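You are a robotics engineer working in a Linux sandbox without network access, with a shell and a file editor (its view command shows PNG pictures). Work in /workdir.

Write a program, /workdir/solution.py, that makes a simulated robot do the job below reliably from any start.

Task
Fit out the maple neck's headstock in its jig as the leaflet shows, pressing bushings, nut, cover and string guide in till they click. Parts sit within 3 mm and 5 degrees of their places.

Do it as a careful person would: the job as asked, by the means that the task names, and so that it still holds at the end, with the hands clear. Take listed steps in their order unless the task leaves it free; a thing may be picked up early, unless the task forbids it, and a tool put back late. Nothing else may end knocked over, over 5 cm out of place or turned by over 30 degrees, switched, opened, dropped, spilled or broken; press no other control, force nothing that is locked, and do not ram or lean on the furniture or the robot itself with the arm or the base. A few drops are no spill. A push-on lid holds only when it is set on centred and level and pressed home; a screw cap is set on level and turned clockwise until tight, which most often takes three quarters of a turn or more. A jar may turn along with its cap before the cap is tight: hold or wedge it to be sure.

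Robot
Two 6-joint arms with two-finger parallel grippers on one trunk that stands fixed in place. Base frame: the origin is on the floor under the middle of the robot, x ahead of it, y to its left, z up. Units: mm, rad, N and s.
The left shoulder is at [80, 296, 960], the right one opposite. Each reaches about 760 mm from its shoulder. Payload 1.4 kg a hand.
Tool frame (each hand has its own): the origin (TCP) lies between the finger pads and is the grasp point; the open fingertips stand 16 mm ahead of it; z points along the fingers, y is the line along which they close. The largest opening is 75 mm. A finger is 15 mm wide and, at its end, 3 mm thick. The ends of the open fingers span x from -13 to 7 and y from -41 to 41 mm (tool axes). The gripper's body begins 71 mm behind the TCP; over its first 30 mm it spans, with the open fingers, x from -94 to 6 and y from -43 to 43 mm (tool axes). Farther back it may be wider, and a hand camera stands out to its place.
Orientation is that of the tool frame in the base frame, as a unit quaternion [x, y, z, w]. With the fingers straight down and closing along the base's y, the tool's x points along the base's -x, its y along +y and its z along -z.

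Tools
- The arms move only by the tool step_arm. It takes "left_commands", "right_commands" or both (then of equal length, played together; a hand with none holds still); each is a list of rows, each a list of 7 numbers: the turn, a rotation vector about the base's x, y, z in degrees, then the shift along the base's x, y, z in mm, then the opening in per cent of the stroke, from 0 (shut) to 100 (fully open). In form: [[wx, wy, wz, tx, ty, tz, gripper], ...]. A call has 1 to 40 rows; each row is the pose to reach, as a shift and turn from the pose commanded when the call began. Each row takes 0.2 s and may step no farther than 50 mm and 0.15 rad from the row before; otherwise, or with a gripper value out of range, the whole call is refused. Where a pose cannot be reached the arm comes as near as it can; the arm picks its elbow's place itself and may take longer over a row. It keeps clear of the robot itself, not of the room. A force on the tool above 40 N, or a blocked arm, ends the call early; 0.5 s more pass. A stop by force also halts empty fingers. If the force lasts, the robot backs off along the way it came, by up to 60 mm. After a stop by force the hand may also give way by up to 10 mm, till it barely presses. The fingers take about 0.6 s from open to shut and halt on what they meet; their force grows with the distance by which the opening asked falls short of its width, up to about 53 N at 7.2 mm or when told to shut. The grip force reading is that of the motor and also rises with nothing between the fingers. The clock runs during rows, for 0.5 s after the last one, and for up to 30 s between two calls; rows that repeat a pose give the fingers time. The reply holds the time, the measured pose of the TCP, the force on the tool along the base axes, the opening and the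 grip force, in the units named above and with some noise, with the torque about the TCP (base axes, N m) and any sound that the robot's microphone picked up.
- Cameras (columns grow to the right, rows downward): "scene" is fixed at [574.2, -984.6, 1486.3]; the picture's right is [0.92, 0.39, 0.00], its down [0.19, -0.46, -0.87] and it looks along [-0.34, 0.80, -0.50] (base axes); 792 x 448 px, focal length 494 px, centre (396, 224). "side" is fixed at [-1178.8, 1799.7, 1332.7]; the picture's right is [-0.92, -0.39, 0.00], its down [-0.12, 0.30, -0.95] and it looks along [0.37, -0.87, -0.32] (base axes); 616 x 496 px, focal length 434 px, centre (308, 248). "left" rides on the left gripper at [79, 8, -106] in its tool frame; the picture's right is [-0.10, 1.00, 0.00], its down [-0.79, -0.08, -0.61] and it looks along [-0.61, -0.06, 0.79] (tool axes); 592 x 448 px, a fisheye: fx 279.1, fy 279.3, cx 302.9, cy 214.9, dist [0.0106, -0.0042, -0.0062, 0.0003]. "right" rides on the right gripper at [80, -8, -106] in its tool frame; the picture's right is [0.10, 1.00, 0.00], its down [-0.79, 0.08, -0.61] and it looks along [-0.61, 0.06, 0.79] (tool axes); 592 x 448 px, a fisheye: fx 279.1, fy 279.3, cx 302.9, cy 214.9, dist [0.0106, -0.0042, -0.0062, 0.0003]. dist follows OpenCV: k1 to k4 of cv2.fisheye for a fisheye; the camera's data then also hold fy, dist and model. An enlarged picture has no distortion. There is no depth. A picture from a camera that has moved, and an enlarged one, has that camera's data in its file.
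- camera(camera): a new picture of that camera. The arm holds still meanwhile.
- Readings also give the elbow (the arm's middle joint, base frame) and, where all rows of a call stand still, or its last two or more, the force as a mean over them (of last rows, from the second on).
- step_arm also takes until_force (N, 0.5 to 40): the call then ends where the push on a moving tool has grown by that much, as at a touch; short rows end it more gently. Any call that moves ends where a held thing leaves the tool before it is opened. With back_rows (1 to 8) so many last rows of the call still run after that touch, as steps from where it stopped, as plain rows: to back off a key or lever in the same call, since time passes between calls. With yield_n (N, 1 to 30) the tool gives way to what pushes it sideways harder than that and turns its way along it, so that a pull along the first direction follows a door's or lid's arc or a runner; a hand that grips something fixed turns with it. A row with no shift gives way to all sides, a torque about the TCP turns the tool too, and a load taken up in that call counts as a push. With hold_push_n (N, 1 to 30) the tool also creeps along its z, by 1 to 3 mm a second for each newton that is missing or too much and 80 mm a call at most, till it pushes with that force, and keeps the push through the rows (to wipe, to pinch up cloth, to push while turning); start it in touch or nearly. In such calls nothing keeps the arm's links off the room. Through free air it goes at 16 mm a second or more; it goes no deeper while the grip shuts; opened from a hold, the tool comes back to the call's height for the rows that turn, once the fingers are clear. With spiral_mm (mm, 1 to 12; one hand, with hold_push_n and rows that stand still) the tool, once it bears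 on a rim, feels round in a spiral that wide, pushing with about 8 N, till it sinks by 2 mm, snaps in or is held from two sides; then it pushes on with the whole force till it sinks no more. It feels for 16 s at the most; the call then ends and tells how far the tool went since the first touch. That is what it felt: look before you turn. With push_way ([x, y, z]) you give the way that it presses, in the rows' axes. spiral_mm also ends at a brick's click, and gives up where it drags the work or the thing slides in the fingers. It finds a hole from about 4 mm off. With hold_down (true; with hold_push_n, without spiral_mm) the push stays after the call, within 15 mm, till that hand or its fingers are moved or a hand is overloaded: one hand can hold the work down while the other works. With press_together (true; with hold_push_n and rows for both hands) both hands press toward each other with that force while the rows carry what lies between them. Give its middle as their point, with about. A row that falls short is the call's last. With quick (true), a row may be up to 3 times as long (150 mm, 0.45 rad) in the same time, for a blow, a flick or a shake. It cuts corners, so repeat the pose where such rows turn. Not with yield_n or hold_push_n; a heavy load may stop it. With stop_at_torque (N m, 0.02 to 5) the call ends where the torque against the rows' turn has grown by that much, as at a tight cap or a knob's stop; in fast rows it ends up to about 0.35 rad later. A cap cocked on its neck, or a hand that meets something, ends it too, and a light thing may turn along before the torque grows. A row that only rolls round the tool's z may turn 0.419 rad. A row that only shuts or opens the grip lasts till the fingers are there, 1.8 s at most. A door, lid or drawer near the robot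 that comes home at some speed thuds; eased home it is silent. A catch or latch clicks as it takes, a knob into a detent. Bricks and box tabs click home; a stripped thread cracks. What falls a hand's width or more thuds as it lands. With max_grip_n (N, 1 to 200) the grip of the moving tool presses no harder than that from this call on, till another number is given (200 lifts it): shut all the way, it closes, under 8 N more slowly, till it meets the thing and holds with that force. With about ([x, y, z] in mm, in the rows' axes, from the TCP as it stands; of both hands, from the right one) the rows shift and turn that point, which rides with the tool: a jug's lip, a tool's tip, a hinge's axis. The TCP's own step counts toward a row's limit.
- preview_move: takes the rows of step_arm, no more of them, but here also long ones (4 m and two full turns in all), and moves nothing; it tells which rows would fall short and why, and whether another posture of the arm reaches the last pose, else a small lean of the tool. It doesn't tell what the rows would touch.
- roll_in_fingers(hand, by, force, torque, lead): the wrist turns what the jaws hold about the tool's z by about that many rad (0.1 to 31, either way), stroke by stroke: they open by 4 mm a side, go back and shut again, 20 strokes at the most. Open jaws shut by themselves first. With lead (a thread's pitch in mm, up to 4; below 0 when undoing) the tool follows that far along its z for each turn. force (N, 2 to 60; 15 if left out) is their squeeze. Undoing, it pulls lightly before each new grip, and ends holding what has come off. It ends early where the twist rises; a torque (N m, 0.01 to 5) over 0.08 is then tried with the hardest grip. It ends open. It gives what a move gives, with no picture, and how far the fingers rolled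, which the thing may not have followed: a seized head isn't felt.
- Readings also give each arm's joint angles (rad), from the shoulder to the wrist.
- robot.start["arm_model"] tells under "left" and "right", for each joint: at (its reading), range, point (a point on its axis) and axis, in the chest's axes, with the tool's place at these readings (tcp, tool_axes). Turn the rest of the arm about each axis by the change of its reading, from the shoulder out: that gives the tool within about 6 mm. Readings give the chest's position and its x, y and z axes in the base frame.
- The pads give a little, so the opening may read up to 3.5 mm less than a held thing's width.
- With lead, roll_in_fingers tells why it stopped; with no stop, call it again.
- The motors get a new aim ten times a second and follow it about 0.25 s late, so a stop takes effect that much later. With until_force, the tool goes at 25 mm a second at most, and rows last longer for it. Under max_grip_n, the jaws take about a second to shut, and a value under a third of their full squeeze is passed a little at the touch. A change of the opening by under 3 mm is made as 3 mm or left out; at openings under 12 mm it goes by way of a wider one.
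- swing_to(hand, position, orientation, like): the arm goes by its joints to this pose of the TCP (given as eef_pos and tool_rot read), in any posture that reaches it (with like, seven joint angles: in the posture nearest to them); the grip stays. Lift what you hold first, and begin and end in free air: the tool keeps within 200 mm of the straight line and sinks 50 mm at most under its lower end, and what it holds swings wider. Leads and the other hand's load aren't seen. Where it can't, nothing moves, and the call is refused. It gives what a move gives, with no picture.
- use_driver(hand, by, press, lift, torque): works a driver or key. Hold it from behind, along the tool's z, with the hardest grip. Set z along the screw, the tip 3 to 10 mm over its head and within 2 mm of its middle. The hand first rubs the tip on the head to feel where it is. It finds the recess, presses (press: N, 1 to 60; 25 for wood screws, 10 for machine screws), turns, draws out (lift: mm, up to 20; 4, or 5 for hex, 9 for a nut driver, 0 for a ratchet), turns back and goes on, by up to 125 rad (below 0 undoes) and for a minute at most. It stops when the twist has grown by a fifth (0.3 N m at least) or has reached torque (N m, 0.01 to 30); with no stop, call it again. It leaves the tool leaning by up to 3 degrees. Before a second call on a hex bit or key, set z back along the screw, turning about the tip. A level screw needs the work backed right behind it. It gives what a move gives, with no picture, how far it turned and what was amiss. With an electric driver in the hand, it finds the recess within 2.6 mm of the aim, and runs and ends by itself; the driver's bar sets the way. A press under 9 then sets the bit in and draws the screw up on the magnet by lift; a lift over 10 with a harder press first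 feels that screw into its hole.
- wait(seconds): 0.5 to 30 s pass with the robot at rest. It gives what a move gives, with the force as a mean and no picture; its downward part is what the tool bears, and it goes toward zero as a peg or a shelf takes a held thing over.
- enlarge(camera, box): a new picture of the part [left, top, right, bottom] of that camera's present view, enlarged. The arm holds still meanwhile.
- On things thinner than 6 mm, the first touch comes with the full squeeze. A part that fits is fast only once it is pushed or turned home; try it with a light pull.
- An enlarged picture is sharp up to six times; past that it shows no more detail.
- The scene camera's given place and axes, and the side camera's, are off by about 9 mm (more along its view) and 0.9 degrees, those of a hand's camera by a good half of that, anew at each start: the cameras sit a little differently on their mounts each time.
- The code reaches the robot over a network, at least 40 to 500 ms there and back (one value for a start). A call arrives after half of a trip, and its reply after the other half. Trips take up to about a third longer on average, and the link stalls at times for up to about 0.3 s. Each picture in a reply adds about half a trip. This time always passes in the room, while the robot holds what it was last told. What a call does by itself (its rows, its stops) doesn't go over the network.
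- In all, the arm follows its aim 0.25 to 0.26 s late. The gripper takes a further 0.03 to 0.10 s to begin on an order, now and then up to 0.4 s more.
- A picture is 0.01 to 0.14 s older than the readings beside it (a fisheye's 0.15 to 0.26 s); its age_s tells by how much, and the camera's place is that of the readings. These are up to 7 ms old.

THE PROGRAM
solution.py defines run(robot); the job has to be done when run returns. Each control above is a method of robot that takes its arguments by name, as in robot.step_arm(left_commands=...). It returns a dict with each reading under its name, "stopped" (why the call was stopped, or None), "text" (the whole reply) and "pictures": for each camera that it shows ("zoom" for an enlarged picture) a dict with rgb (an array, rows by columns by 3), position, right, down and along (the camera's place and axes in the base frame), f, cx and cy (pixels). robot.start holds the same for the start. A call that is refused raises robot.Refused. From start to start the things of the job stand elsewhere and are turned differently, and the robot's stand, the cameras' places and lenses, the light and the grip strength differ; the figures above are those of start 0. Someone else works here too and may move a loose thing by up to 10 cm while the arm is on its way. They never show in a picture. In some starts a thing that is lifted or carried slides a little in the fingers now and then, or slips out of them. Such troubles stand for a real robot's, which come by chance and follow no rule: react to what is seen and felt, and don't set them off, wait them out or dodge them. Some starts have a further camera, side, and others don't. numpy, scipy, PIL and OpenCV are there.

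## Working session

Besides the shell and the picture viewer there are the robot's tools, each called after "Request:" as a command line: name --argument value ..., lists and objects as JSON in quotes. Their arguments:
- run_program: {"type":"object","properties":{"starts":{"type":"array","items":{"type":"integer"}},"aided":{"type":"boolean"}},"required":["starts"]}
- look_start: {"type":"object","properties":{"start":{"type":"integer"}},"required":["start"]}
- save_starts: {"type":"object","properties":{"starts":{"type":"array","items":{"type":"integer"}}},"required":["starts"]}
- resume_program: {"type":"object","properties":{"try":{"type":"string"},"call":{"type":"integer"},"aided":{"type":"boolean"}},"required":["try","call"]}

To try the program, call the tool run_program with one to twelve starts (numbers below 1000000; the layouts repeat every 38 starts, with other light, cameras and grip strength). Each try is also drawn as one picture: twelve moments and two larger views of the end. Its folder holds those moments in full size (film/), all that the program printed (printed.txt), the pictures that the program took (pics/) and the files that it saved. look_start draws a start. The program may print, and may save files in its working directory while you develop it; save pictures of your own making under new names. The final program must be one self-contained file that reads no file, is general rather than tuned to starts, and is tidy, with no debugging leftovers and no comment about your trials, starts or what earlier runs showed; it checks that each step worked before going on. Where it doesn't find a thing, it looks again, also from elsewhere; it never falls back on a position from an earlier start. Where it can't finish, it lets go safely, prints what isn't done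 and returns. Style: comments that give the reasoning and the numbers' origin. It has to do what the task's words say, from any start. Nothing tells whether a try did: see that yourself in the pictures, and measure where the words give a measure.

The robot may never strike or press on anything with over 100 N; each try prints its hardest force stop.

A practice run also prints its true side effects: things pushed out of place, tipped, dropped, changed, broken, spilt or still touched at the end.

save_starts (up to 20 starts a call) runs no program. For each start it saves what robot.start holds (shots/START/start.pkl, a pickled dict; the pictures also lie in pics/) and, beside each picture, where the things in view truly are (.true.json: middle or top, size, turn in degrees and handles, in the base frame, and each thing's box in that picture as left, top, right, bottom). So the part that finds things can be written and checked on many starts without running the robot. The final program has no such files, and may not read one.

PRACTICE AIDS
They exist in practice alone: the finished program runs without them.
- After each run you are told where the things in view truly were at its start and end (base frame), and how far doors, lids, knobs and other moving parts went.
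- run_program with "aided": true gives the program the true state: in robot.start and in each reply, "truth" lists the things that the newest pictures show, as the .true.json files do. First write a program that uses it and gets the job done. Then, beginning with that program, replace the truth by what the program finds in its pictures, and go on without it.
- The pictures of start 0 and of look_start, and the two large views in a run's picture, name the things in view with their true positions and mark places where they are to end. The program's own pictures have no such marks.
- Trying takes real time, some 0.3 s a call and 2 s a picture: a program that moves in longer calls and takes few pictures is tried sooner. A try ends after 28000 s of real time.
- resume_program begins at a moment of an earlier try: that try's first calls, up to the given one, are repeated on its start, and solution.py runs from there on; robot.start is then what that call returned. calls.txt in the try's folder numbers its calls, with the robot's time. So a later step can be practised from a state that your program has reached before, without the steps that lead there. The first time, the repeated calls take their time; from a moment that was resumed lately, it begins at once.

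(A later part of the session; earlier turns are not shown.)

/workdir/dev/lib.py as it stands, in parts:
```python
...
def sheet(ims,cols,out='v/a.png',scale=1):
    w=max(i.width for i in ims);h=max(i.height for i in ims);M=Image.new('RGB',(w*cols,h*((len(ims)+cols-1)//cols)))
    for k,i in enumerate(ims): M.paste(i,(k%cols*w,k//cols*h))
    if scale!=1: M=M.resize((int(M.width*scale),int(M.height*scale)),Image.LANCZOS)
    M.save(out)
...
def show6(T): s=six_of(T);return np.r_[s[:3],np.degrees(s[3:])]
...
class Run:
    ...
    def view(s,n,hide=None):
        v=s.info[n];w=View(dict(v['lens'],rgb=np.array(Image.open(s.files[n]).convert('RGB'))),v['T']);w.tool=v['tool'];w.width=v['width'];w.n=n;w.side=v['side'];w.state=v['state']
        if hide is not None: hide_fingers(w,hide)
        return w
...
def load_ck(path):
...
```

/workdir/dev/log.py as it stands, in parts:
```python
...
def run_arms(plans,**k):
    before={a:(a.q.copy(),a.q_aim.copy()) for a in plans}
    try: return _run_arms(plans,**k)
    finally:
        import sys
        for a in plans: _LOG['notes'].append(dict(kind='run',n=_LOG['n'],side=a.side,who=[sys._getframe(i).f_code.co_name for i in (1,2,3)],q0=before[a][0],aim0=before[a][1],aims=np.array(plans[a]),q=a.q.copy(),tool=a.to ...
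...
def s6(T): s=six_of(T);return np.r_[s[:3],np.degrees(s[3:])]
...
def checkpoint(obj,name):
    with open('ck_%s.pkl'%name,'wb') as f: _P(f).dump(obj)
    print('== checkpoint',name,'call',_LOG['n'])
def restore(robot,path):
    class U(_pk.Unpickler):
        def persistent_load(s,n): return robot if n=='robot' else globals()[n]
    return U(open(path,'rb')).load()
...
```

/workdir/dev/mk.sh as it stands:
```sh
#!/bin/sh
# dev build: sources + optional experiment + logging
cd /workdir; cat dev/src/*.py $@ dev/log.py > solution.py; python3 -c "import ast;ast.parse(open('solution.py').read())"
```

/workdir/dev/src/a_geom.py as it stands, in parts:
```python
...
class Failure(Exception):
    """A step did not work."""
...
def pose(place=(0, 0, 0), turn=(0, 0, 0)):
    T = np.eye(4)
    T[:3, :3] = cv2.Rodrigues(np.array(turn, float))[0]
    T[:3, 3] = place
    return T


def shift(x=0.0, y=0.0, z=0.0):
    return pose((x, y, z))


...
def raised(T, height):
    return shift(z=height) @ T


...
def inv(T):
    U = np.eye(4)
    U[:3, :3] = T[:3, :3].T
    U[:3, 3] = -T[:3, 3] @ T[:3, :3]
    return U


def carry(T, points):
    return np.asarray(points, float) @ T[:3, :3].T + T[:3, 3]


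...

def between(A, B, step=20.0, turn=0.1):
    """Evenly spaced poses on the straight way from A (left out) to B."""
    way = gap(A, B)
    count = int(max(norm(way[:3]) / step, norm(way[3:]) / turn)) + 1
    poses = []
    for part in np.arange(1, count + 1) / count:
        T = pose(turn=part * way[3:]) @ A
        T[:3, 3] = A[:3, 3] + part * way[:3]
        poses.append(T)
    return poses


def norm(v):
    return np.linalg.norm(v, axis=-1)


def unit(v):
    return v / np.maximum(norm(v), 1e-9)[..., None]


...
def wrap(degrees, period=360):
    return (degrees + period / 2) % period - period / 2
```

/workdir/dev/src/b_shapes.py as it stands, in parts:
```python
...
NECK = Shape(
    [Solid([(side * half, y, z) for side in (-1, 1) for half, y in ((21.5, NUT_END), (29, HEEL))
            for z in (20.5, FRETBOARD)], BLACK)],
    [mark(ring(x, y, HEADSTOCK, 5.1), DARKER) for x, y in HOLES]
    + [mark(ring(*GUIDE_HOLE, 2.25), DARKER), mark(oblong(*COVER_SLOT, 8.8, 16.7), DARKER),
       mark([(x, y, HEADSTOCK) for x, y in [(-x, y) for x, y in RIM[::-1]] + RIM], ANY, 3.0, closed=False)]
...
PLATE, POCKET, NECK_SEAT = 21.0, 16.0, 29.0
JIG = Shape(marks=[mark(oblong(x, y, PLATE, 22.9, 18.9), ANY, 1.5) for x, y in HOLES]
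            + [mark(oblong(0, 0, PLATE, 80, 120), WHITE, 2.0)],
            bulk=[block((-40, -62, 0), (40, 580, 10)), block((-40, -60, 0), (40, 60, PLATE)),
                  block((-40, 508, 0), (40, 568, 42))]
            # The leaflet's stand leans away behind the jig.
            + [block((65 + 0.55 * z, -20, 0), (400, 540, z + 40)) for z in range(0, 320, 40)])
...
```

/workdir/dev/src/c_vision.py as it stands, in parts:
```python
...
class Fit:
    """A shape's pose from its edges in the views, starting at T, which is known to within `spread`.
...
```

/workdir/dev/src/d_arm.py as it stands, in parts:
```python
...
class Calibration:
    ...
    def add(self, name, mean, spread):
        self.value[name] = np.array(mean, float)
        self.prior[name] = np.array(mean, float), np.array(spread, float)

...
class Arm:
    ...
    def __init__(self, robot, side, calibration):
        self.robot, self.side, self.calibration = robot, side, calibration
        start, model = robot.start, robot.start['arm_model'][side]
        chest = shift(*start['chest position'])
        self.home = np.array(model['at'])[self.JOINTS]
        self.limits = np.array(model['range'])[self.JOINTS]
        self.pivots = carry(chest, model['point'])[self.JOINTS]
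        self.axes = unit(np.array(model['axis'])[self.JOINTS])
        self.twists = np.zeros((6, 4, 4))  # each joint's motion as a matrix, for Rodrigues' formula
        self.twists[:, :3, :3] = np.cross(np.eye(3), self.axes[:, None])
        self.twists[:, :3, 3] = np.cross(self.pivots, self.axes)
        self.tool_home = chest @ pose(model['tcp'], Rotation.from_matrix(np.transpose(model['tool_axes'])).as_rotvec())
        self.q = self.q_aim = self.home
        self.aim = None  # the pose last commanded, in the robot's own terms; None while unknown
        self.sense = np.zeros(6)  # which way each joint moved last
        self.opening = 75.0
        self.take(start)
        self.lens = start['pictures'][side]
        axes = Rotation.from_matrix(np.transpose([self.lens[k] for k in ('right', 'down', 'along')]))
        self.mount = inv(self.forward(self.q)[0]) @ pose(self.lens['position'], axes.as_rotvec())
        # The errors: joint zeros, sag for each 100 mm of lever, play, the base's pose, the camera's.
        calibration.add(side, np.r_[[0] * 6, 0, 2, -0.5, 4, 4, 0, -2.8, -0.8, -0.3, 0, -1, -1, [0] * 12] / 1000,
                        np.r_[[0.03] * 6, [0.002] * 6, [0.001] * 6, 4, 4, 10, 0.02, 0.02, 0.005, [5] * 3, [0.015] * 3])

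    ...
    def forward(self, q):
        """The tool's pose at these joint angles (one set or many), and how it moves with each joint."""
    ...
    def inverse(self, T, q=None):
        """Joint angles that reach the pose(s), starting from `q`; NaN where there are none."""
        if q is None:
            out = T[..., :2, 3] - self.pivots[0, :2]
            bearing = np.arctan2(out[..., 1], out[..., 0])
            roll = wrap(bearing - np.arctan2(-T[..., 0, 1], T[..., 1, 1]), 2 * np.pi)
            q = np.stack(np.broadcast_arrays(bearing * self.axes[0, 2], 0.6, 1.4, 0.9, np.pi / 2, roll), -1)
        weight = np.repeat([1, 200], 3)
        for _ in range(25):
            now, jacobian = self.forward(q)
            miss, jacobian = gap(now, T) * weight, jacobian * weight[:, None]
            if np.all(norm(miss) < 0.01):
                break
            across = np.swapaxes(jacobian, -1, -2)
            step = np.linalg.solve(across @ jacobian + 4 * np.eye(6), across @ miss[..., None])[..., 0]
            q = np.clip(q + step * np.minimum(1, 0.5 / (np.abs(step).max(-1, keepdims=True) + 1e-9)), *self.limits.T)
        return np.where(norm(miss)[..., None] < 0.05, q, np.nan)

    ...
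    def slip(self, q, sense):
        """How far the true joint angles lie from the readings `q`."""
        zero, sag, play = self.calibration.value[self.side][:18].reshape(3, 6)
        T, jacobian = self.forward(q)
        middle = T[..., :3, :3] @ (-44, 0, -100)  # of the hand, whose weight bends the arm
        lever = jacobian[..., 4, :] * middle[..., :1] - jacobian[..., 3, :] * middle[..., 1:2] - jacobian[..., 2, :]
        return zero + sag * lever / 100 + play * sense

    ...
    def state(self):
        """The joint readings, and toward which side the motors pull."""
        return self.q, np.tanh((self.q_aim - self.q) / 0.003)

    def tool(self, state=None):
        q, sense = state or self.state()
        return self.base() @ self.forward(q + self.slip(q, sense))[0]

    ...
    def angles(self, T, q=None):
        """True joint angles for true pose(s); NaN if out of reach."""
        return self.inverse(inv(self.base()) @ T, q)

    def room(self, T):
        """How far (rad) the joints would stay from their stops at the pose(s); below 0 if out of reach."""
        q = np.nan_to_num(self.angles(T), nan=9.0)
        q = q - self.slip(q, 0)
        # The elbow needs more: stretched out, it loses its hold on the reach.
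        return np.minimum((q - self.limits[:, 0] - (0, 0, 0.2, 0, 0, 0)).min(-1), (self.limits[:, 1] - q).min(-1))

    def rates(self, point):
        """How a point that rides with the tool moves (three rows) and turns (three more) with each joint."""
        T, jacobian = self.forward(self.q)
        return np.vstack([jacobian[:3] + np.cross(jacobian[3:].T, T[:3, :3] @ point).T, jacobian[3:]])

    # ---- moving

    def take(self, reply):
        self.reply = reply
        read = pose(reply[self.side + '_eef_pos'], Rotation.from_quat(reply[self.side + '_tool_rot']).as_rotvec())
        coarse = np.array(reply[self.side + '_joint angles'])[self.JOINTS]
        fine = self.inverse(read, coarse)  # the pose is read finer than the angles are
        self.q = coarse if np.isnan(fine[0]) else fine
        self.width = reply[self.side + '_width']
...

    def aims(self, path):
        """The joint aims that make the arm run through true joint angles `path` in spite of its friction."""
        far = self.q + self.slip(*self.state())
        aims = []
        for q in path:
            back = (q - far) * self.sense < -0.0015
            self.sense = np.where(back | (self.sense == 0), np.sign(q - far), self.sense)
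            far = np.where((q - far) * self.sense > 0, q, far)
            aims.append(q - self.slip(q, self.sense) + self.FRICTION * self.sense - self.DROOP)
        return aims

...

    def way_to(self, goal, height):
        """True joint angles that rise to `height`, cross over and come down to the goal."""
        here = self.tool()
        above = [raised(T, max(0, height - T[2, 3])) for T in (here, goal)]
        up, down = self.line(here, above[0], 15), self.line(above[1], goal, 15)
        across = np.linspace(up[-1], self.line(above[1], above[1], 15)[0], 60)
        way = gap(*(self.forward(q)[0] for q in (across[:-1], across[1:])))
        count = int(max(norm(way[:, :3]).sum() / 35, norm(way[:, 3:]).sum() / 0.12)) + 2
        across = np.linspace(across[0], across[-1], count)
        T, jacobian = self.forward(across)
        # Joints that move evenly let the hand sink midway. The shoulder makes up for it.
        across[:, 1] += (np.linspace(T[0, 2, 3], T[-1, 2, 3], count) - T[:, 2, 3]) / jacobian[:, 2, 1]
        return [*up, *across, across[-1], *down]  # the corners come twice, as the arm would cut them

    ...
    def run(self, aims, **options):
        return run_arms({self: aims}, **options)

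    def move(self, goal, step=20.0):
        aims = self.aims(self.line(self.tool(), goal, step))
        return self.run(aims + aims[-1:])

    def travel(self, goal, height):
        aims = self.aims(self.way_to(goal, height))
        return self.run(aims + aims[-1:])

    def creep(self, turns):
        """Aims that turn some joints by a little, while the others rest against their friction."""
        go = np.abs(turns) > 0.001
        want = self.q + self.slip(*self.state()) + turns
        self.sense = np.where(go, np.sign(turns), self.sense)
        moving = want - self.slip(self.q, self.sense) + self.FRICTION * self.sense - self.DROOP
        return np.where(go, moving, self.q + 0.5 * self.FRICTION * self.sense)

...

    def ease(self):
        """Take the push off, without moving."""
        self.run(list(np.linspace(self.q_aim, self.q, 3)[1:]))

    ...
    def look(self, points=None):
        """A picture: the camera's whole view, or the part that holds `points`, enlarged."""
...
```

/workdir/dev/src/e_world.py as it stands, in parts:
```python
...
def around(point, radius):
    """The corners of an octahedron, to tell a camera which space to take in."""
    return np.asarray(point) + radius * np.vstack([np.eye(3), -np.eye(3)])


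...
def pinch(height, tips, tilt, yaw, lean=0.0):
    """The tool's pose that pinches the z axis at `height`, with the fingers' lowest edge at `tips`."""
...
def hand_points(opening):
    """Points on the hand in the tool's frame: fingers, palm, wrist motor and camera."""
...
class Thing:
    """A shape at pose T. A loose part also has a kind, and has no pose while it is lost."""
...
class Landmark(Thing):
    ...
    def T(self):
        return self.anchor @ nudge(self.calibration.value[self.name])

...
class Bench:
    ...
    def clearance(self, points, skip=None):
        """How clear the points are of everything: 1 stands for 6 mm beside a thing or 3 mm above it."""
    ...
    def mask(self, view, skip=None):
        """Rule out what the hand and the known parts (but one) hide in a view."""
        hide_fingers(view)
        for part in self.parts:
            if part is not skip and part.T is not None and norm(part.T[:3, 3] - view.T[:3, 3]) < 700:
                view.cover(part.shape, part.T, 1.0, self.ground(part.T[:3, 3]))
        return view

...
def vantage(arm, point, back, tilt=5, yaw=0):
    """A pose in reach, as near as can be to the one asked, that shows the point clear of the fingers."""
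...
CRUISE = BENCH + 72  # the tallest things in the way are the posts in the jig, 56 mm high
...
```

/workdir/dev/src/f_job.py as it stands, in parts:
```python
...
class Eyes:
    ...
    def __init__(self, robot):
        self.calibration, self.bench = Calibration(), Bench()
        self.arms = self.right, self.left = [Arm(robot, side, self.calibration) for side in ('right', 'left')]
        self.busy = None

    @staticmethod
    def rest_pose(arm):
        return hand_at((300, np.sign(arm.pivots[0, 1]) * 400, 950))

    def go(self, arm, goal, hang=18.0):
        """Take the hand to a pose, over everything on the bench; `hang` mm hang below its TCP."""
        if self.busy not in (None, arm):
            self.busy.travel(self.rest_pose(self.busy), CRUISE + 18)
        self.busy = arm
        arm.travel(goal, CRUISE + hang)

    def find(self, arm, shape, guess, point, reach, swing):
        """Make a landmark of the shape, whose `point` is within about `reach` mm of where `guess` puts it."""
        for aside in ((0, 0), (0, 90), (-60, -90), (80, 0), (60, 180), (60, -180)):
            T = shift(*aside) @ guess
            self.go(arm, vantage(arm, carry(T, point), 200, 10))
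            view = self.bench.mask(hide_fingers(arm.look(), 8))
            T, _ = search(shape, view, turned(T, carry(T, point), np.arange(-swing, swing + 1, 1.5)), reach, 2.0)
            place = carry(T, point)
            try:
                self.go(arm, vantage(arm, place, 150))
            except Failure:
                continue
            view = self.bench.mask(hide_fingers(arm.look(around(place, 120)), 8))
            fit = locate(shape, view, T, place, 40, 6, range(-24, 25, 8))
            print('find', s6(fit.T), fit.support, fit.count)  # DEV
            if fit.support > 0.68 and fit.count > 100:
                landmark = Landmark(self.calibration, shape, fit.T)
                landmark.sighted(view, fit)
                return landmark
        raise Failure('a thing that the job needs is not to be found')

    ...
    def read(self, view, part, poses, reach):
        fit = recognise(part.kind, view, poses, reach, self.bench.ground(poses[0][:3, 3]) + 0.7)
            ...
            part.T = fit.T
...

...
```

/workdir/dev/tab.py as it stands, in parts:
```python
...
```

View /workdir/runs/024_start5/film.png

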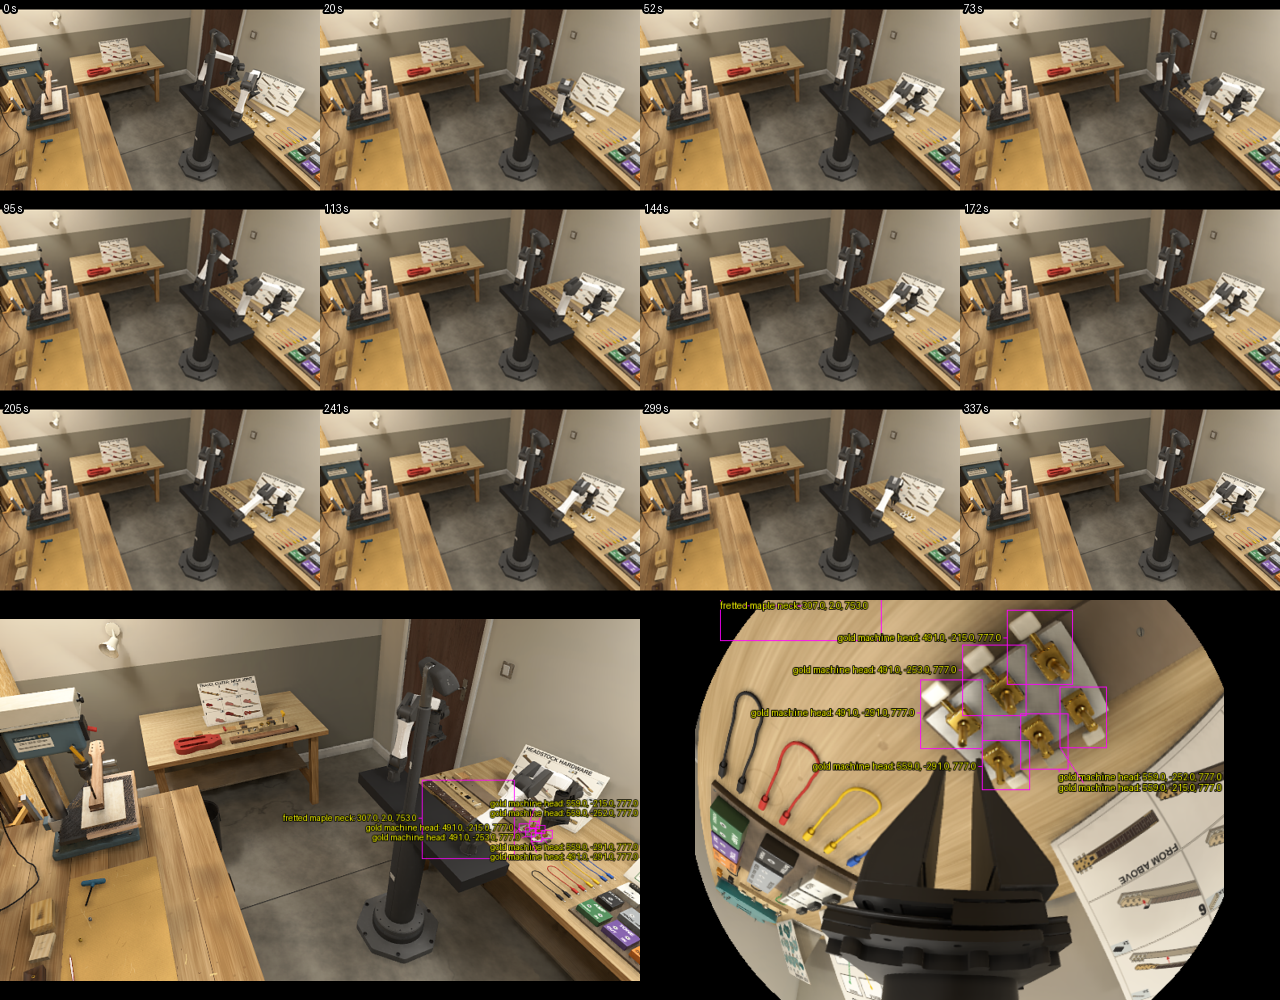

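```bash
cd /workdir; cat > dev/t.py <<'E'
exec(open('dev/lib.py').read())
e=load_ck('runs/024_start5/ck_survey.pkl');b=e.bench
print(show6(b.neck.T),show6(b.jig.T))
for dx,dy in ((0,0),(100,-100),(100,100)):
    print(dx,dy)
    seat=shift(dx,dy)@b.jig.T@shift(z=NECK_SEAT);N=shift(dx,dy)@b.neck.T
    for arm,ys in ((e.right,(-45,130)),(e.left,(400,480))):
        for y in ys:
            for yaw in (90,-90):
                out=[]
                for lean in (0,5,10,15,20):
                    tl=np.arange(-40,41,5)
                    G=np.array([shift(0,y,0)@pinch(16,8,t,yaw,lean*np.sign(-yaw)) for t in tl])
                    G2=np.array([shift(0,y,0)@pinch(16,8,t,yaw,-lean*np.sign(-yaw)) for t in tl])
                    r=np.max([np.min([arm.room(T@g) for T in (N,raised(N,70),seat,raised(seat,42))],0) for g in (G,G2)],0)
                    out.append('%5.2f@%3d'%(max(r.max(),-1),tl[r.argmax()]))
                print(arm.side,y,yaw,*out)
E
python3 dev/t.py; python3 dev/tab.py 2>&1 | head -30
```

```text
[ 311.49 -246.06  740.21    0.02    0.02    1.42] [ 527.71 -242.73  739.95   -0.02   -0.04    1.09]
0 0
right -45 90  0.38@  0  0.55@  5  0.61@-25  0.66@-35  0.72@-40
right -45 -90  0.39@  0  0.55@  0  0.61@-25  0.67@-35  0.71@-40
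right 130 90  0.61@ 40  0.64@ 25  0.67@ 15  0.72@  5  0.76@ -5
right 130 -90  0.30@-40  0.31@-40  0.31@-40  0.29@-40  0.29@-40
left 400 90 -1.00@-40 -1.00@-40 -1.00@-40 -1.00@-40 -1.00@-40
left 400 -90  0.59@ 30  0.63@ 15  0.66@  5  0.73@ -5  0.75@-10
left 480 90  0.51@-35  0.62@-40  0.56@-40  0.50@-40  0.45@-40
left 480 -90  0.51@ 30  0.59@  0  0.63@-15  0.67@-20  0.68@-25
100 -100
right -45 90 -1.00@-40 -1.00@-40  0.04@-15  0.52@-25  0.59@-40
right -45 -90 -1.00@-40 -1.00@-40  0.17@ 40  0.58@ 30  0.68@ 10
right 130 90 -1.00@-40 -1.00@-40  0.11@ 30  0.55@ 30  0.69@  5
right 130 -90 -1.00@-40 -1.00@-40 -1.00@-40  0.52@-20  0.60@-35
left 400 90 -1.00@-40 -1.00@-40 -1.00@-40 -1.00@-40 -1.00@-40
left 400 -90 -1.00@-40 -1.00@-40  0.14@ 40  0.56@ 40  0.76@ 40
left 480 90 -1.00@-40 -1.00@-40 -1.00@-40 -1.00@-40 -1.00@-40
left 480 -90 -1.00@-40 -1.00@-40  0.46@ 40  0.71@ 40  0.75@ 20
100 100
right -45 90 -1.00@-40 -1.00@-40 -1.00@-40  0.54@ 35  0.69@ 15
right -45 -90 -1.00@-40 -1.00@-40 -1.00@-40  0.47@-20  0.55@-35
right 130 90 -1.00@-40 -1.00@-40 -1.00@-40 -1.00@-40  0.52@ 40
right 130 -90 -1.00@-40 -1.00@-40 -1.00@-40  0.03@-40  0.04@-40
left 400 90 -1.00@-40 -1.00@-40 -1.00@-40  0.39@-35  0.63@-35
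left 400 -90 -1.00@-40 -1.00@-40  0.35@ 25  0.62@ 15  0.73@ -5
left 480 90 -1.00@-40 -1.00@-40  0.34@ 20  0.57@  0  0.66@-15
left 480 -90 -1.00@-40 -1.00@-40 -1.00@-40  0.38@-30  0.65@-30
== 0 L [347.3, 240.8, 1007.5] R [291.6, -410.6, 969.8] scene [ 574.2 -984.6 1486.3] ['scene', 'right', 'left', 'side']
   d maple neck [646.0, 72.0, 27.0] (406,137,753|-90)
   machine head [18.0, 48.0, 40.0] (500,94,760|-75) (508,4,760|-113) (575,-28,760|179) (534,-140,760|-105) (704,-242,760|-175) (530,-186,760|97)
   gold bushing [14.0, 14.0, 11.0] (537,444,757|-85) (525,413,757|-90) (525,376,757|-90) (535,343,757|-84) (523,311,757|-77) (514,262,757|-92)
   ss rod cover [30.0, 24.0, 11.0] (525,215,753|-90)
   string guide [12.0, 12.0, 19.0] (525,173,753|-90)
   e string nut [6.0, 43.0, 11.0] (525,137,757|-90)
== 1 L [310.2, 131.0, 971.8] R [299.0, -147.8, 971.3] scene [-1274.6 -1134.3  2064.6] ['scene', 'right', 'left', 'side']
   d maple neck [646.0, 72.0, 27.0] (375,-33,753|-88)
   machine head [18.0, 48.0, 40.0] (459,-73,760|143) (493,-153,760|-99) (466,-207,760|-97) (499,-258,760|-122) (639,-431,760|34) (481,-359,760|-99)
   gold bushing [14.0, 14.0, 11.0] (465,310,757|-96) (464,259,757|-92) (483,220,757|16) (475,189,757|-90) (463,145,757|-84) (475,115,757|-90)
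   ss rod cover [30.0, 24.0, 11.0] (475,65,753|-90)
   string guide [12.0, 12.0, 19.0] (475,23,753|-90)
== 2 L [254.0, 468.7, 1008.7] R [268.8, -453.7, 1004.1] scene [-1374.5 -1126.7  1922.6] ['scene', 'right', 'left', 'side']
   d maple neck [646.0, 72.0, 27.0] (417,-57,753|-92)
   machine head [18.0, 48.0, 40.0] (565,137,760|175) (543,-101,760|167) (512,-13,760|-131) (555,-394,760|-144) (543,-184,760|16) (536,-269,760|109)
   gold bushing [14.0, 14.0, 11.0] (511,359,757|-85) (531,308,757|-77) (526,269,757|-88) (525,239,757|-90) (535,207,757|-81) (528,157,757|-87)
   ss rod cover [30.0, 24.0, 11.0] (525,115,753|-90)
   string guide [12.0, 12.0, 19.0] (525,73,753|-90)
   e string nut [6.0, 43.0, 11.0] (525,37,757|-90)
== 3 L [261.9, 463.8, 969.0] R [309.7, -124.2, 972.3] scene [ 871.8  427.2 2165.1] ['scene', 'right', 'left', 'side']
   d maple neck [646.0, 72.0, 27.0] (415,17,753|-91)
   machine head [18.0, 48.0, 40.0] (540,-34,760|-6) (502,-92,760|-88) (507,-156,760|-99) (531,-198,760|-89) (550,-254,760|-53) (515,-380,760|90)
   gold bushing [14.0, 14.0, 11.0] (512,362,757|-92) (523,326,757|-98) (530,295,757|-95) (525,239,757|-89) (514,202,757|-96) (533,168,757|-83)
   ss rod cover [30.0, 24.0, 11.0] (525,115,753|-90)
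   string guide [12.0, 12.0, 19.0] (525,73,753|-90)
   e string nut [6.0, 43.0, 11.0] (525,37,757|-90)
== 4 L [295.9, 150.9, 970.6] R [268.7, -57.1, 971.9] scene [ 675.  1060.4 2096.7] ['scene', 'right', 'left', 'side']
   d maple neck [646.0, 72.0, 27.0] (380,52,753|-90)
   machine head [18.0, 48.0, 40.0] (493,11,760|142) (469,-43,760|-100) (463,-97,760|-88) (312,-87,760|175) (419,-328,760|145) (474,-198,760|96)
```

```bash
cd /workdir; cat > dev/t.py <<'E'
exec(open('dev/lib.py').read())
R=Run('runs/024_start5')
ns=[n for n in R.info if n<60]
print(ns)
ims=[]
for n in ns:
    im=Image.fromarray(R.view(n).lens['rgb']);ImageDraw.Draw(im).text((3,3),str(n),fill='red');ims.append(im)
sheet(ims[1:7]+ims[14:20],4,scale=0.8)
E
python3 dev/t.py
```

```text
[4, 6, 8, 10, 12, 14, 16, 18, 20, 22, 24, 26, 28, 30, 33, 35, 37, 39, 41, 43, 45, 47, 49, 51, 53, 55, 57, 58, 59]
```

View /workdir/v/a.png

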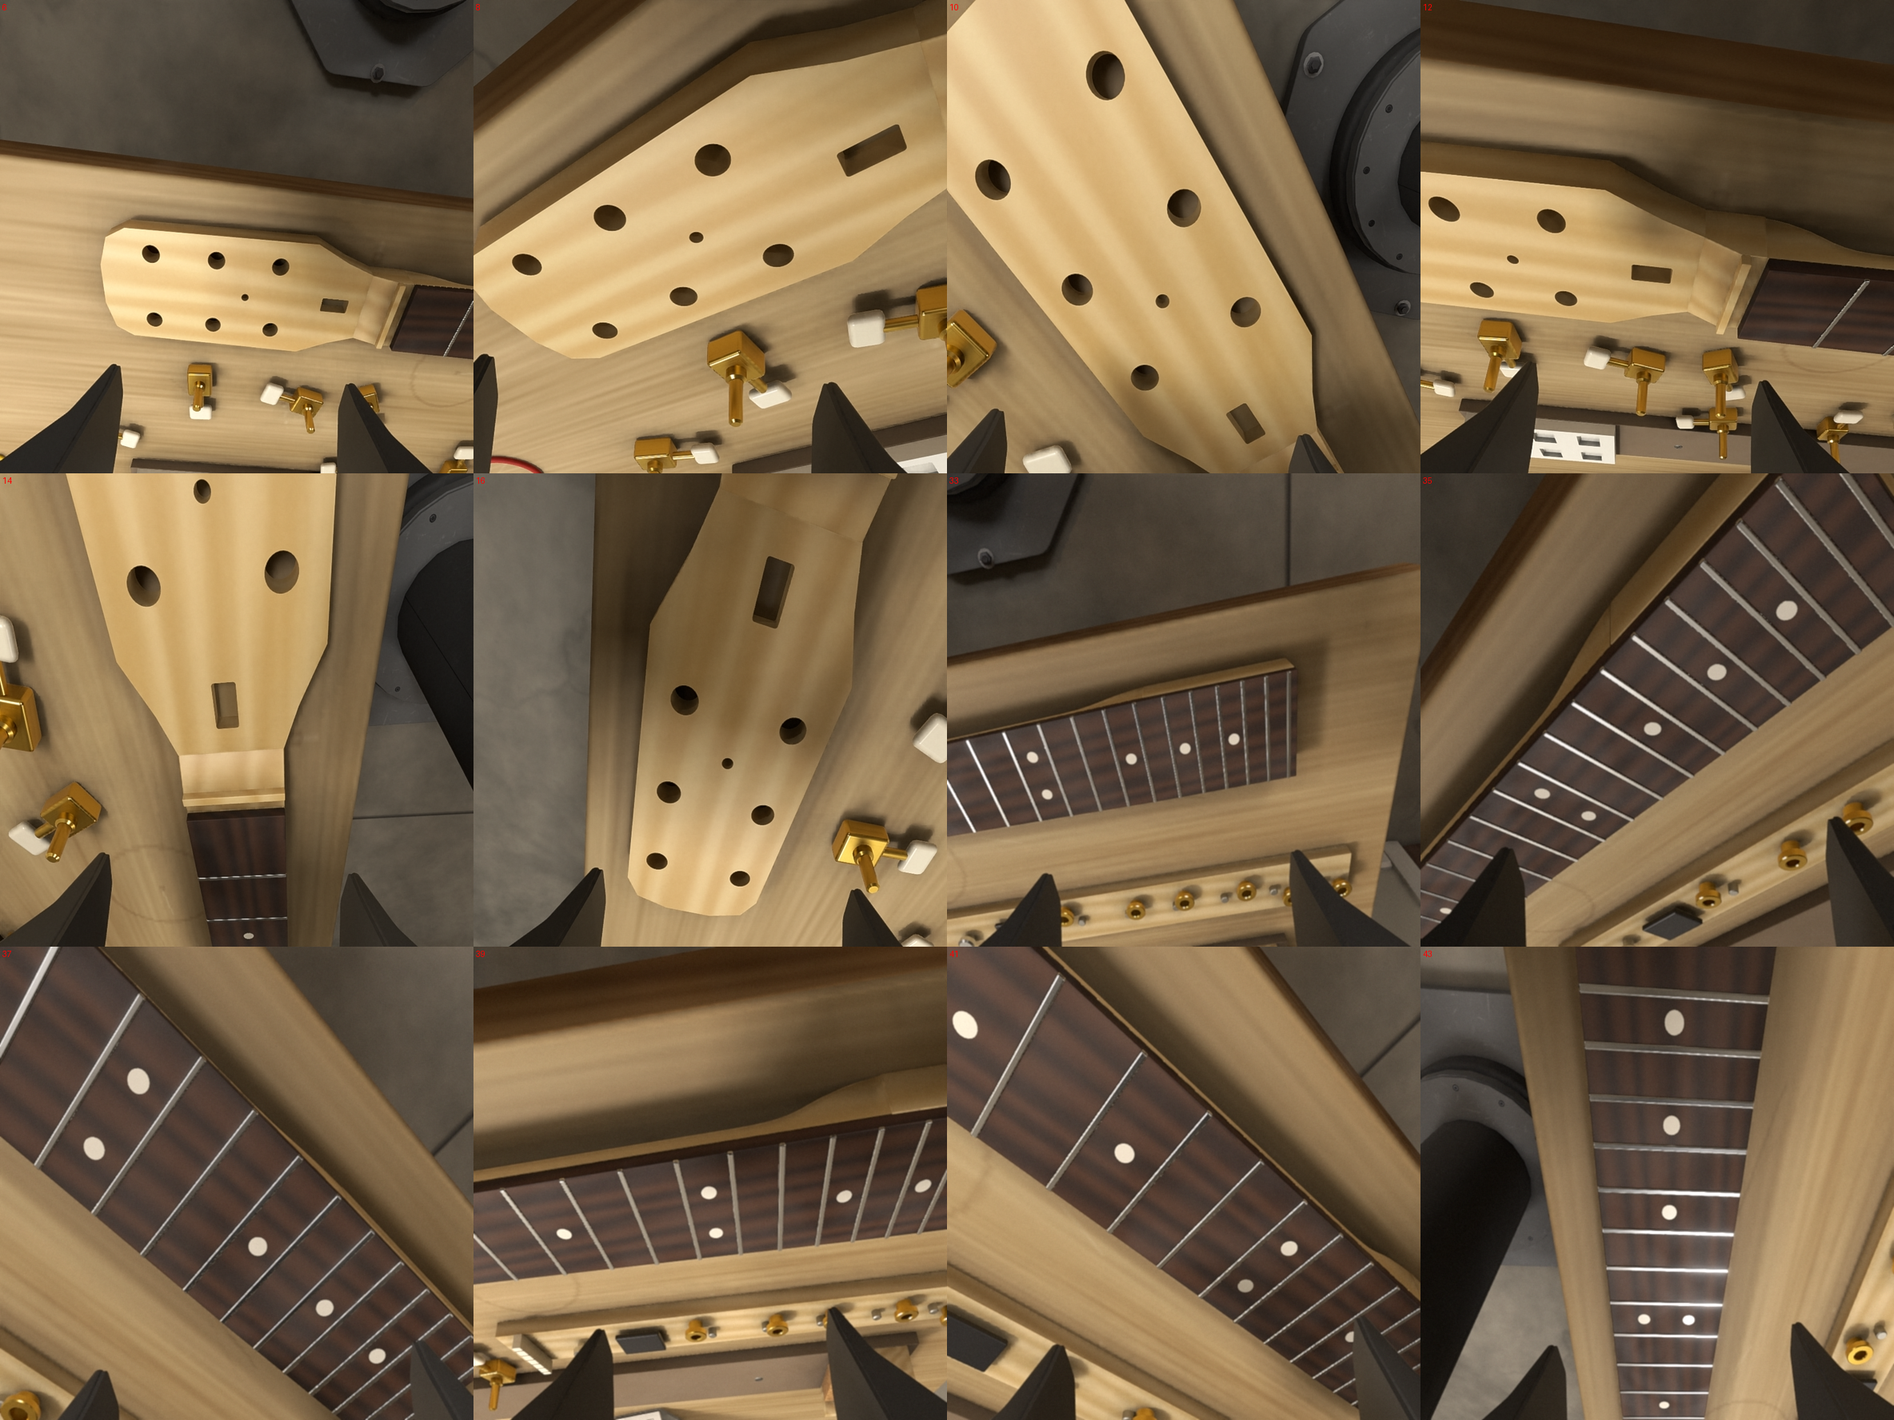

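```bash
cd /workdir; tail -12 runs/024_start0/printed.txt | cut -c1-200; cat > dev/t.py <<'E'
exec(open('dev/lib.py').read())
e=load_ck('runs/024_start5/ck_survey.pkl');A=e.left
q=np.array([-0.136,0.326,1.946,0.78,1.388,-1.56]);T=A.forward(q)[0];print(T,A.inverse(T),A.limits.T)
rng=np.random.default_rng(0)
Q=rng.uniform([-.9,-.3,.4,-1.2,.6,-2],[.9,1.5,2.4,1.5,2.5,2],(4000,6));T=A.forward(Q)[0]
ok=(T[:,2,2]<-.5)&(T[:,2,3]>740)&(T[:,2,3]<1050);Q=Q[ok];T=T[ok]
t=time.time();S=A.inverse(T);print(time.time()-t,len(Q),np.isnan(S[:,0]).mean(),(np.abs(S-Q).max(1)>.01).mean())
print(Q[np.isnan(S[:,0])][:15]);print(np.c_[Q,S][np.abs(S-Q).max(1)>.01][:10])
E
python3 dev/t.py
```

```text
  File "solution.py", line 1075, in go
    arm.travel(goal, CRUISE + hang)
    ~~~~~~~~~~^^^^^^^^^^^^^^^^^^^^^
  File "solution.py", line 688, in travel
    aims = self.aims(self.way_to(goal, height))
                     ~~~~~~~~~~~^^^^^^^^^^^^^^
  File "solution.py", line 663, in way_to
    up, down = self.line(here, above[0], 15), self.line(above[1], goal, 15)
               ~~~~~~~~~^^^^^^^^^^^^^^^^^^^^
  File "solution.py", line 656, in line
    raise Failure(f'the {self.side} arm cannot reach {goal[:3, 3].round()}')
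<run_path>.Failure: the left arm cannot reach [385. 362. 848.]
[[ -0.13   0.99   0.11 406.96]
 [  0.97   0.15  -0.17 360.64]
 [ -0.18   0.09  -0.98 853.14]
 [  0.     0.     0.     1.  ]] [nan nan nan nan nan nan] [[-2.58 -1.54  0.03 -1.54  0.03 -2.06]
 [ 3.02  2.06  3.05  1.54  3.11  2.06]]
0.07927465438842773 944 0.2288135593220339 0.001059322033898305
[[ 0.19  1.01  1.49  1.32  2.15 -1.99]
 [ 0.77  1.44  0.43  1.13  2.46  1.83]
 [-0.73  0.74  0.79  0.98  1.53  1.95]
 [ 0.89  1.11  1.37 -0.06  2.27 -1.65]
 [ 0.44  1.23  0.68  0.7   2.16  1.93]
 [ 0.08  0.8   1.62 -0.17  1.67  1.94]
 [-0.13  1.22  0.56  1.16  2.39 -0.95]
 [ 0.19  0.63  2.07  0.56  1.07  1.74]
 [-0.75  0.75  1.87  0.95  1.72 -1.48]
 [ 0.46  0.48  2.37 -0.04  2.19 -1.94]
 [ 0.73  1.05  1.39  1.08  0.61  0.66]
 [-0.73  0.14  2.01  1.07  1.34  1.26]
 [-0.4   0.97  1.49 -0.01  1.85 -1.95]
 [ 0.33  0.36  2.22  1.03  2.22 -1.57]
 [-0.29  1.18  1.31  1.36  1.19  1.03]]
[[ 0.54  1.37  0.43  0.97  1.85 -1.31  0.54  1.55  0.05  1.16  1.85 -1.31]]
```

```bash
cd /workdir; python3 - <<'E'
import re
p='dev/src/d_arm.py';s=open(p).read()
s=s.replace("roll = wrap(bearing - np.arctan2(-T[..., 0, 1], T[..., 1, 1]), 2 * np.pi)","roll = wrap(np.arctan2(-T[..., 0, 1], T[..., 1, 1]) - bearing, 2 * np.pi)")
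open(p,'w').write(s)
E
python3 dev/t.py | tail -22
```

```text
[[ -0.13   0.99   0.11 406.96]
 [  0.97   0.15  -0.17 360.64]
 [ -0.18   0.09  -0.98 853.14]
 [  0.     0.     0.     1.  ]] [-0.14  0.33  1.95  0.78  1.39 -1.56] [[-2.58 -1.54  0.03 -1.54  0.03 -2.06]
 [ 3.02  2.06  3.05  1.54  3.11  2.06]]
0.02103114128112793 944 0.0 0.0
[]
[]
```

```bash
cd /workdir; cp -r dev/src dev/src_old2; python3 - <<'E'
p='dev/src/d_arm.py';s=open(p).read()
a=s.index("    def rates(self, point):");b=s.index("    # ---- moving")
s=s[:a]+s[b:]
a=s.index("    def aims(self, path):");b=s.index("    def way_to(")
s=s[:a]+'''    def aims(self, path, force=(0, 0, 0), point=(0, 0, 0)):
        """The joint aims that make the arm run through true joint angles `path` in spite of its friction.

        On top of that it bears its load, and pushes with `force` (N) at `point` (tool frame).
        """
        path, far = np.array(path), self.q + self.slip(*self.state())
        senses = []
        for q in path:
            back = (q - far) * self.sense < -0.0015
            self.sense = np.where(back | (self.sense == 0), np.sign(q - far), self.sense)
            far = np.where((q - far) * self.sense > 0, q, far)
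            senses.append(self.sense)
        T, jacobian = self.forward(path)
        force = np.broadcast_to(np.add(force, (0, 0, self.load)), (len(path), 3))
        wrench = np.c_[force, np.cross(T[:, :3, :3] @ point, force)]
        bend = (wrench[:, None] @ jacobian)[:, 0] / 1000 / self.STIFFNESS
        return list(path - self.slip(path, np.array(senses)) + self.FRICTION * senses - self.DROOP + bend)

    def through(self, poses):
        """True joint angles for a list of poses."""
        path = self.angles(np.array(poses))
        if np.isnan(path).any():
            raise Failure(f'the {self.side} arm cannot reach {poses[-1][:3, 3].round()}')
        return list(path)

    def line(self, start, goal, step):
        return self.through(between(start, goal, step))

'''+s[b:]
a=s.index("    def creep(self, turns):");b=s.index("    def ease(self):")
s=s[:a]+'''    def land(self, goal, point, within, rise=6.0, tries=8):
        """Come down on a pose till `point` (tool frame) stops `within` mm (level, upright) of its place.

        The joints stick and slip, so small corrections don't work: each landing is off by about
        0.8 mm at random, and the remedy is another landing. The hand rocks by 2 degrees on the
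        way, so that every joint moves and takes up its play.
        """
        place, bias = carry(goal, point), np.zeros(3)
        rock = shift(*place) @ pose(turn=0.035 * unit((place - self.pivots[0]) * (1, 1, 0))) @ shift(*-place)
        for count in range(1, tries + 1):
            above = shift(*bias + (0, 0, rise)) @ rock @ goal
            aims = self.aims(self.line(self.tool(), above, 12) + self.through([above])
                             + self.line(above, shift(*bias) @ goal, 4))
            self.run(aims + aims[-1:])
            miss = place - carry(self.tool(), point)
            if norm(miss[:2]) < within[0] and abs(miss[2]) < within[1]:
                break
            bias += miss / (count + 0.5)
        print('   land', count, miss, bias)  # DEV
        return miss

    def push(self, force, point, way=(0, 0, 0), rows=3):
        """Shift the hand by `way` while it builds up a force (N) at `point`, and keep that force."""
        poses = [shift(*np.multiply(way, part)) @ self.tool() for part in np.arange(1, rows + 1) / rows]
        aims = self.aims(self.through(poses), np.outer(np.arange(1, rows + 1) / rows, force), point)
        return self.run(aims + aims[-1:] * 2)

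'''+s[b:]
s=s.replace("        self.opening = 75.0\n","        self.opening, self.load = 75.0, 0.0  # mm, N\n")
open(p,'w').write(s)

p='dev/src/f_job.py';s=open(p).read()
s=s.replace("        self.busy = None\n","        self.busy = []  # the arms that are out over the bench\n")
a=s.index("    def go(self");b=s.index("    def find(self")
s=s[:a]+'''    def park(self, keep=None):
        for arm in self.busy:
            if arm is not keep:
                arm.travel(self.rest_pose(arm), CRUISE + 18)
        self.busy = [keep] if keep else []

    def go(self, arm, goal, hang=18.0):
        """Take the hand to a pose, over everything on the bench; `hang` mm hang below its TCP."""
        self.park(arm)
        arm.travel(goal, CRUISE + hang)

'''+s[b:]
open(p,'w').write(s)
E
cat > dev/src/h_neck.py <<'E'

# --------------------------------------------------------------------------- carrying the neck

def neck_grip(bench, arm, places, side, ends):
    """The best grip (tool pose in the neck's frame) across the neck, at one of the places along it.

    It must serve at both `ends` of the move. A far jig is reached only with the fingers slanting
    outward: leaning, which the neck's round back suits, or tilted along it and skewed.
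    """
    grid = np.array(list(itertools.product(places, range(-10, 36, 5), (0, 8, 16), range(0, 21, 5))))
    grips = np.array([shift(y=y) @ pinch(20, max(8, 2.5 + 31 * np.sin(np.radians(lean))), tilt, side * (90 - skew), -side * lean)
                      for y, tilt, skew, lean in grid])
    room = np.min([arm.room(raised(T, up) @ grips) for T in ends for up in (0, CRUISE - T[2, 3])], 0)
    tools = np.array([T @ grips for T in ends])
    points = hand_points(NECK_OPENING) @ np.swapaxes(tools[..., :3, :3], -1, -2) + tools[..., None, :3, 3]
    clear = bench.clearance(points, bench.neck).min((0, 2))
    cost = (3 * np.maximum(0, 1 - room / 0.3) ** 2 + 3 * np.maximum(0, 1 - clear) ** 2
            + (((grid - (places[0], 0, 0, 0)) / (150, 50, 14, 20)) ** 2).sum(1))
    if cost.min() > 20:
        raise Failure(f'the {arm.side} arm has no grip on the neck')
    print('neck grip', arm.side, grid[cost.argmin()], cost.min(), room[cost.argmin()], clear[cost.argmin()])  # DEV
    return grips[cost.argmin()]


NECK_OPENING = 62.0
E
cat > dev/t.py <<'E'
exec(open('dev/lib.py').read())
e=load_ck('runs/024_start5/ck_heads.pkl');b=e.bench
N0,J0=b.neck.T,b.jig.T
for dx,dy in ((0,0),(-50,-100),(-50,100),(50,0),(100,-100),(100,100)):
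    print(dx,dy)
    seat=shift(dx,dy)@J0@shift(z=NECK_SEAT);N=shift(dx,dy)@N0
    b.jig=Thing(JIG,shift(dx,dy)@J0);b.parts=[];b.rack=None
    t=time.time();neck_grip(b,e.right,(135,120,160),1,(N,seat));neck_grip(b,e.left,(470,440,400),-1,(N,seat));print(time.time()-t)
E
python3 dev/t.py
```

```text
0 0
neck grip right [120  10   0   0] 0.05026424601057455 0.29718443960866825 2.7472388374877332
neck grip left [470   0   0   0] 0.0 0.41895829122520967 2.7948324314287825
0.4353182315826416
-50 -100
neck grip right [135   0   0   0] 0.0 0.5008199939043012 2.7489218997113007
neck grip left [470   0   0   0] 0.0 0.46224275355164623 2.7948324314287825
0.34549450874328613
-50 100
neck grip right [120  10   0   0] 0.05000000000000001 0.3257344954078436 2.7472388374877332
neck grip left [470   0   0   0] 0.0 0.3820967809985061 2.7948324314287825
0.36691784858703613
50 0
neck grip right [135  20   0   5] 0.22551618964973755 0.29048760337811097 1.792442199760406
neck grip left [470   0   0   5] 0.0625 0.3673448698590831 1.8376129077897758
0.3637547492980957
100 -100
neck grip right [135   0   0  15] 0.6997822658119408 0.28655998519784515 0.7908261229270389
neck grip left [470  15   0  15] 0.7311448682581981 0.32880499576957206 0.8380896665247519
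0.3738071918487549
100 100
neck grip right [120  30   0  20] 1.5685440819523888 0.3385428989705918 0.7427426178886284
neck grip left [470   0   0  10] 0.275130125407781 0.30289195800191854 0.9084756400226676
0.40816307067871094
```

```bash
cd /workdir; python3 - <<'E'
p='dev/src/h_neck.py';s=open(p).read()
s=s.replace("\n\nNECK_OPENING = 62.0\n","")
s=s.replace("def neck_grip(","NECK_OPENING = 62.0\n\n\ndef neck_grip(")
s+='''

class NeckCarry:
    """Both hands take the neck from the bench to the jig."""

    def __init__(self, eyes):
        self.eyes, self.bench, self.arms = eyes, eyes.bench, eyes.arms
        self.seat = raised(self.bench.jig.T, NECK_SEAT)
        self.held = {}  # the neck's pose in each tool's frame

    def see(self, arm, T, spread, reach):
        view = self.bench.mask(arm.look(around(carry(arm.tool(), (20, 0, 0)), 75)))
        fit = Fit(NECK, [view], T, spread, reach, frame=shift(*view.tool[:3, 3]))
        print('   neck', arm.side, s6(inv(T) @ fit.T), '%.2f %d' % (fit.support, fit.count))  # DEV
        return view, fit

    def take(self):
        bench, ends = self.bench, (self.bench.neck.T, self.seat)
        grips = {arm: neck_grip(bench, arm, places, side, ends)
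                 for arm, places, side in zip(self.arms, ((135, 120, 160), (470, 440, 400)), (1, -1))}
        self.eyes.busy = list(self.arms)
        for arm in self.arms:
            arm.opening = NECK_OPENING
            arm.travel(raised(bench.neck.T @ grips[arm], 40), CRUISE + 30)
        for arm in self.arms:
            view, fit = self.see(arm, bench.neck.T, (2, 2, 1, 0.005, 0.005, 0.01), 3.0)
            arm.land(fit.T @ grips[arm], (0, 0, 0), (1.5, 1.2))
            self.held[arm] = inv(arm.tool()) @ fit.T
        for arm in self.arms:
            arm.opening = 0
        run_arms({arm: [arm.q_aim] for arm in self.arms})
        print([arm.width for arm in self.arms])  # DEV
        self.regard()

    def regard(self):
        for arm in self.arms:
            view, fit = self.see(arm, arm.tool() @ self.held[arm], (2, 2, 2, 0.03, 0.05, 0.03), 3.0)
            self.held[arm] = inv(view.tool) @ fit.T

    def bring(self, way, step, bias=np.zeros((2, 3)), force=(0, 0, 0)):
        """Carry the neck through a list of poses."""
        plans = {arm: [arm.tool()] for arm in self.arms}
        for T in way:
            goals = [shift(*offset) @ T @ inv(self.held[arm]) for arm, offset in zip(self.arms, bias)]
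            count = max(len(between(plans[arm][-1], goal, step)) for arm, goal in zip(self.arms, goals))
            for arm, goal in zip(self.arms, goals):
                plans[arm] += between(plans[arm][-1], goal, count=count)
        plans = {arm: arm.aims(arm.through(poses[1:] + poses[-1:]), force) for arm, poses in plans.items()}
        run_arms(plans)
        miss = np.array([(way[-1] @ inv(self.held[arm]) - arm.tool())[:3, 3] for arm in self.arms])
        print('   bring', miss.ravel(), [s6(inv(way[-1]) @ arm.tool() @ self.held[arm]) for arm in self.arms], [arm.width for arm in self.arms], [arm.reply[arm.side + '_contact_force'] for arm in self.arms])  # DEV
        return miss
'''
open(p,'w').write(s)
p='dev/src/a_geom.py';s=open(p).read()
s=s.replace("def between(A, B, step=20.0, turn=0.1):","def between(A, B, step=20.0, count=None):")
s=s.replace("    count = int(max(norm(way[:3]) / step, norm(way[3:]) / turn)) + 1","    count = count or int(max(norm(way[:3]) / step, norm(way[3:]) / 0.1)) + 1")
open(p,'w').write(s)
E
cat > dev/x9.py <<'E'

def run(robot):
    e=restore(robot,'/workdir/runs/024_start5/ck_heads.pkl');b=e.bench
    e.busy=[e.right]
    for a in e.arms: a.load=0
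    c=NeckCarry(e);c.take();N=b.neck.T
    for a in e.arms: a.load=2.5
    c.bring([raised(N,15)],5);c.regard()
    c.bring([raised(N,70),raised(N,70),raised(c.seat,41)],20);c.regard()
    m=c.bring([raised(c.seat,33)],4)
    c.bring([raised(c.seat,40),raised(c.seat,33)],4,m)
    c.bring([raised(c.seat,5)],5,m);c.regard()
    for a in e.arms: a.load=0
    c.bring([c.seat],3,m*(1,1,0),(0,0,-1));c.regard()
    for a in e.arms: a.opening=NECK_OPENING
    run_arms({a:[a.q_aim] for a in e.arms})
    for a in e.arms: a.move(raised(a.tool(),50),10)
    b.neck=Thing(NECK,c.seat)
    e.go(e.right,vantage(e.right,carry(c.seat,(0,20,14)),70,10))
    v=b.mask(e.right.look(around(carry(c.seat,(0,20,14)),70)))
    f=Fit(NECK,[v],c.seat,(3,3,1,.01,.01,.02),3.0);print(s6(inv(c.seat)@f.T),f.support)
    b.neck.T=f.T
    checkpoint(e,'neck')
E
sh dev/mk.sh dev/x9.py
```

```text
(no output)
```

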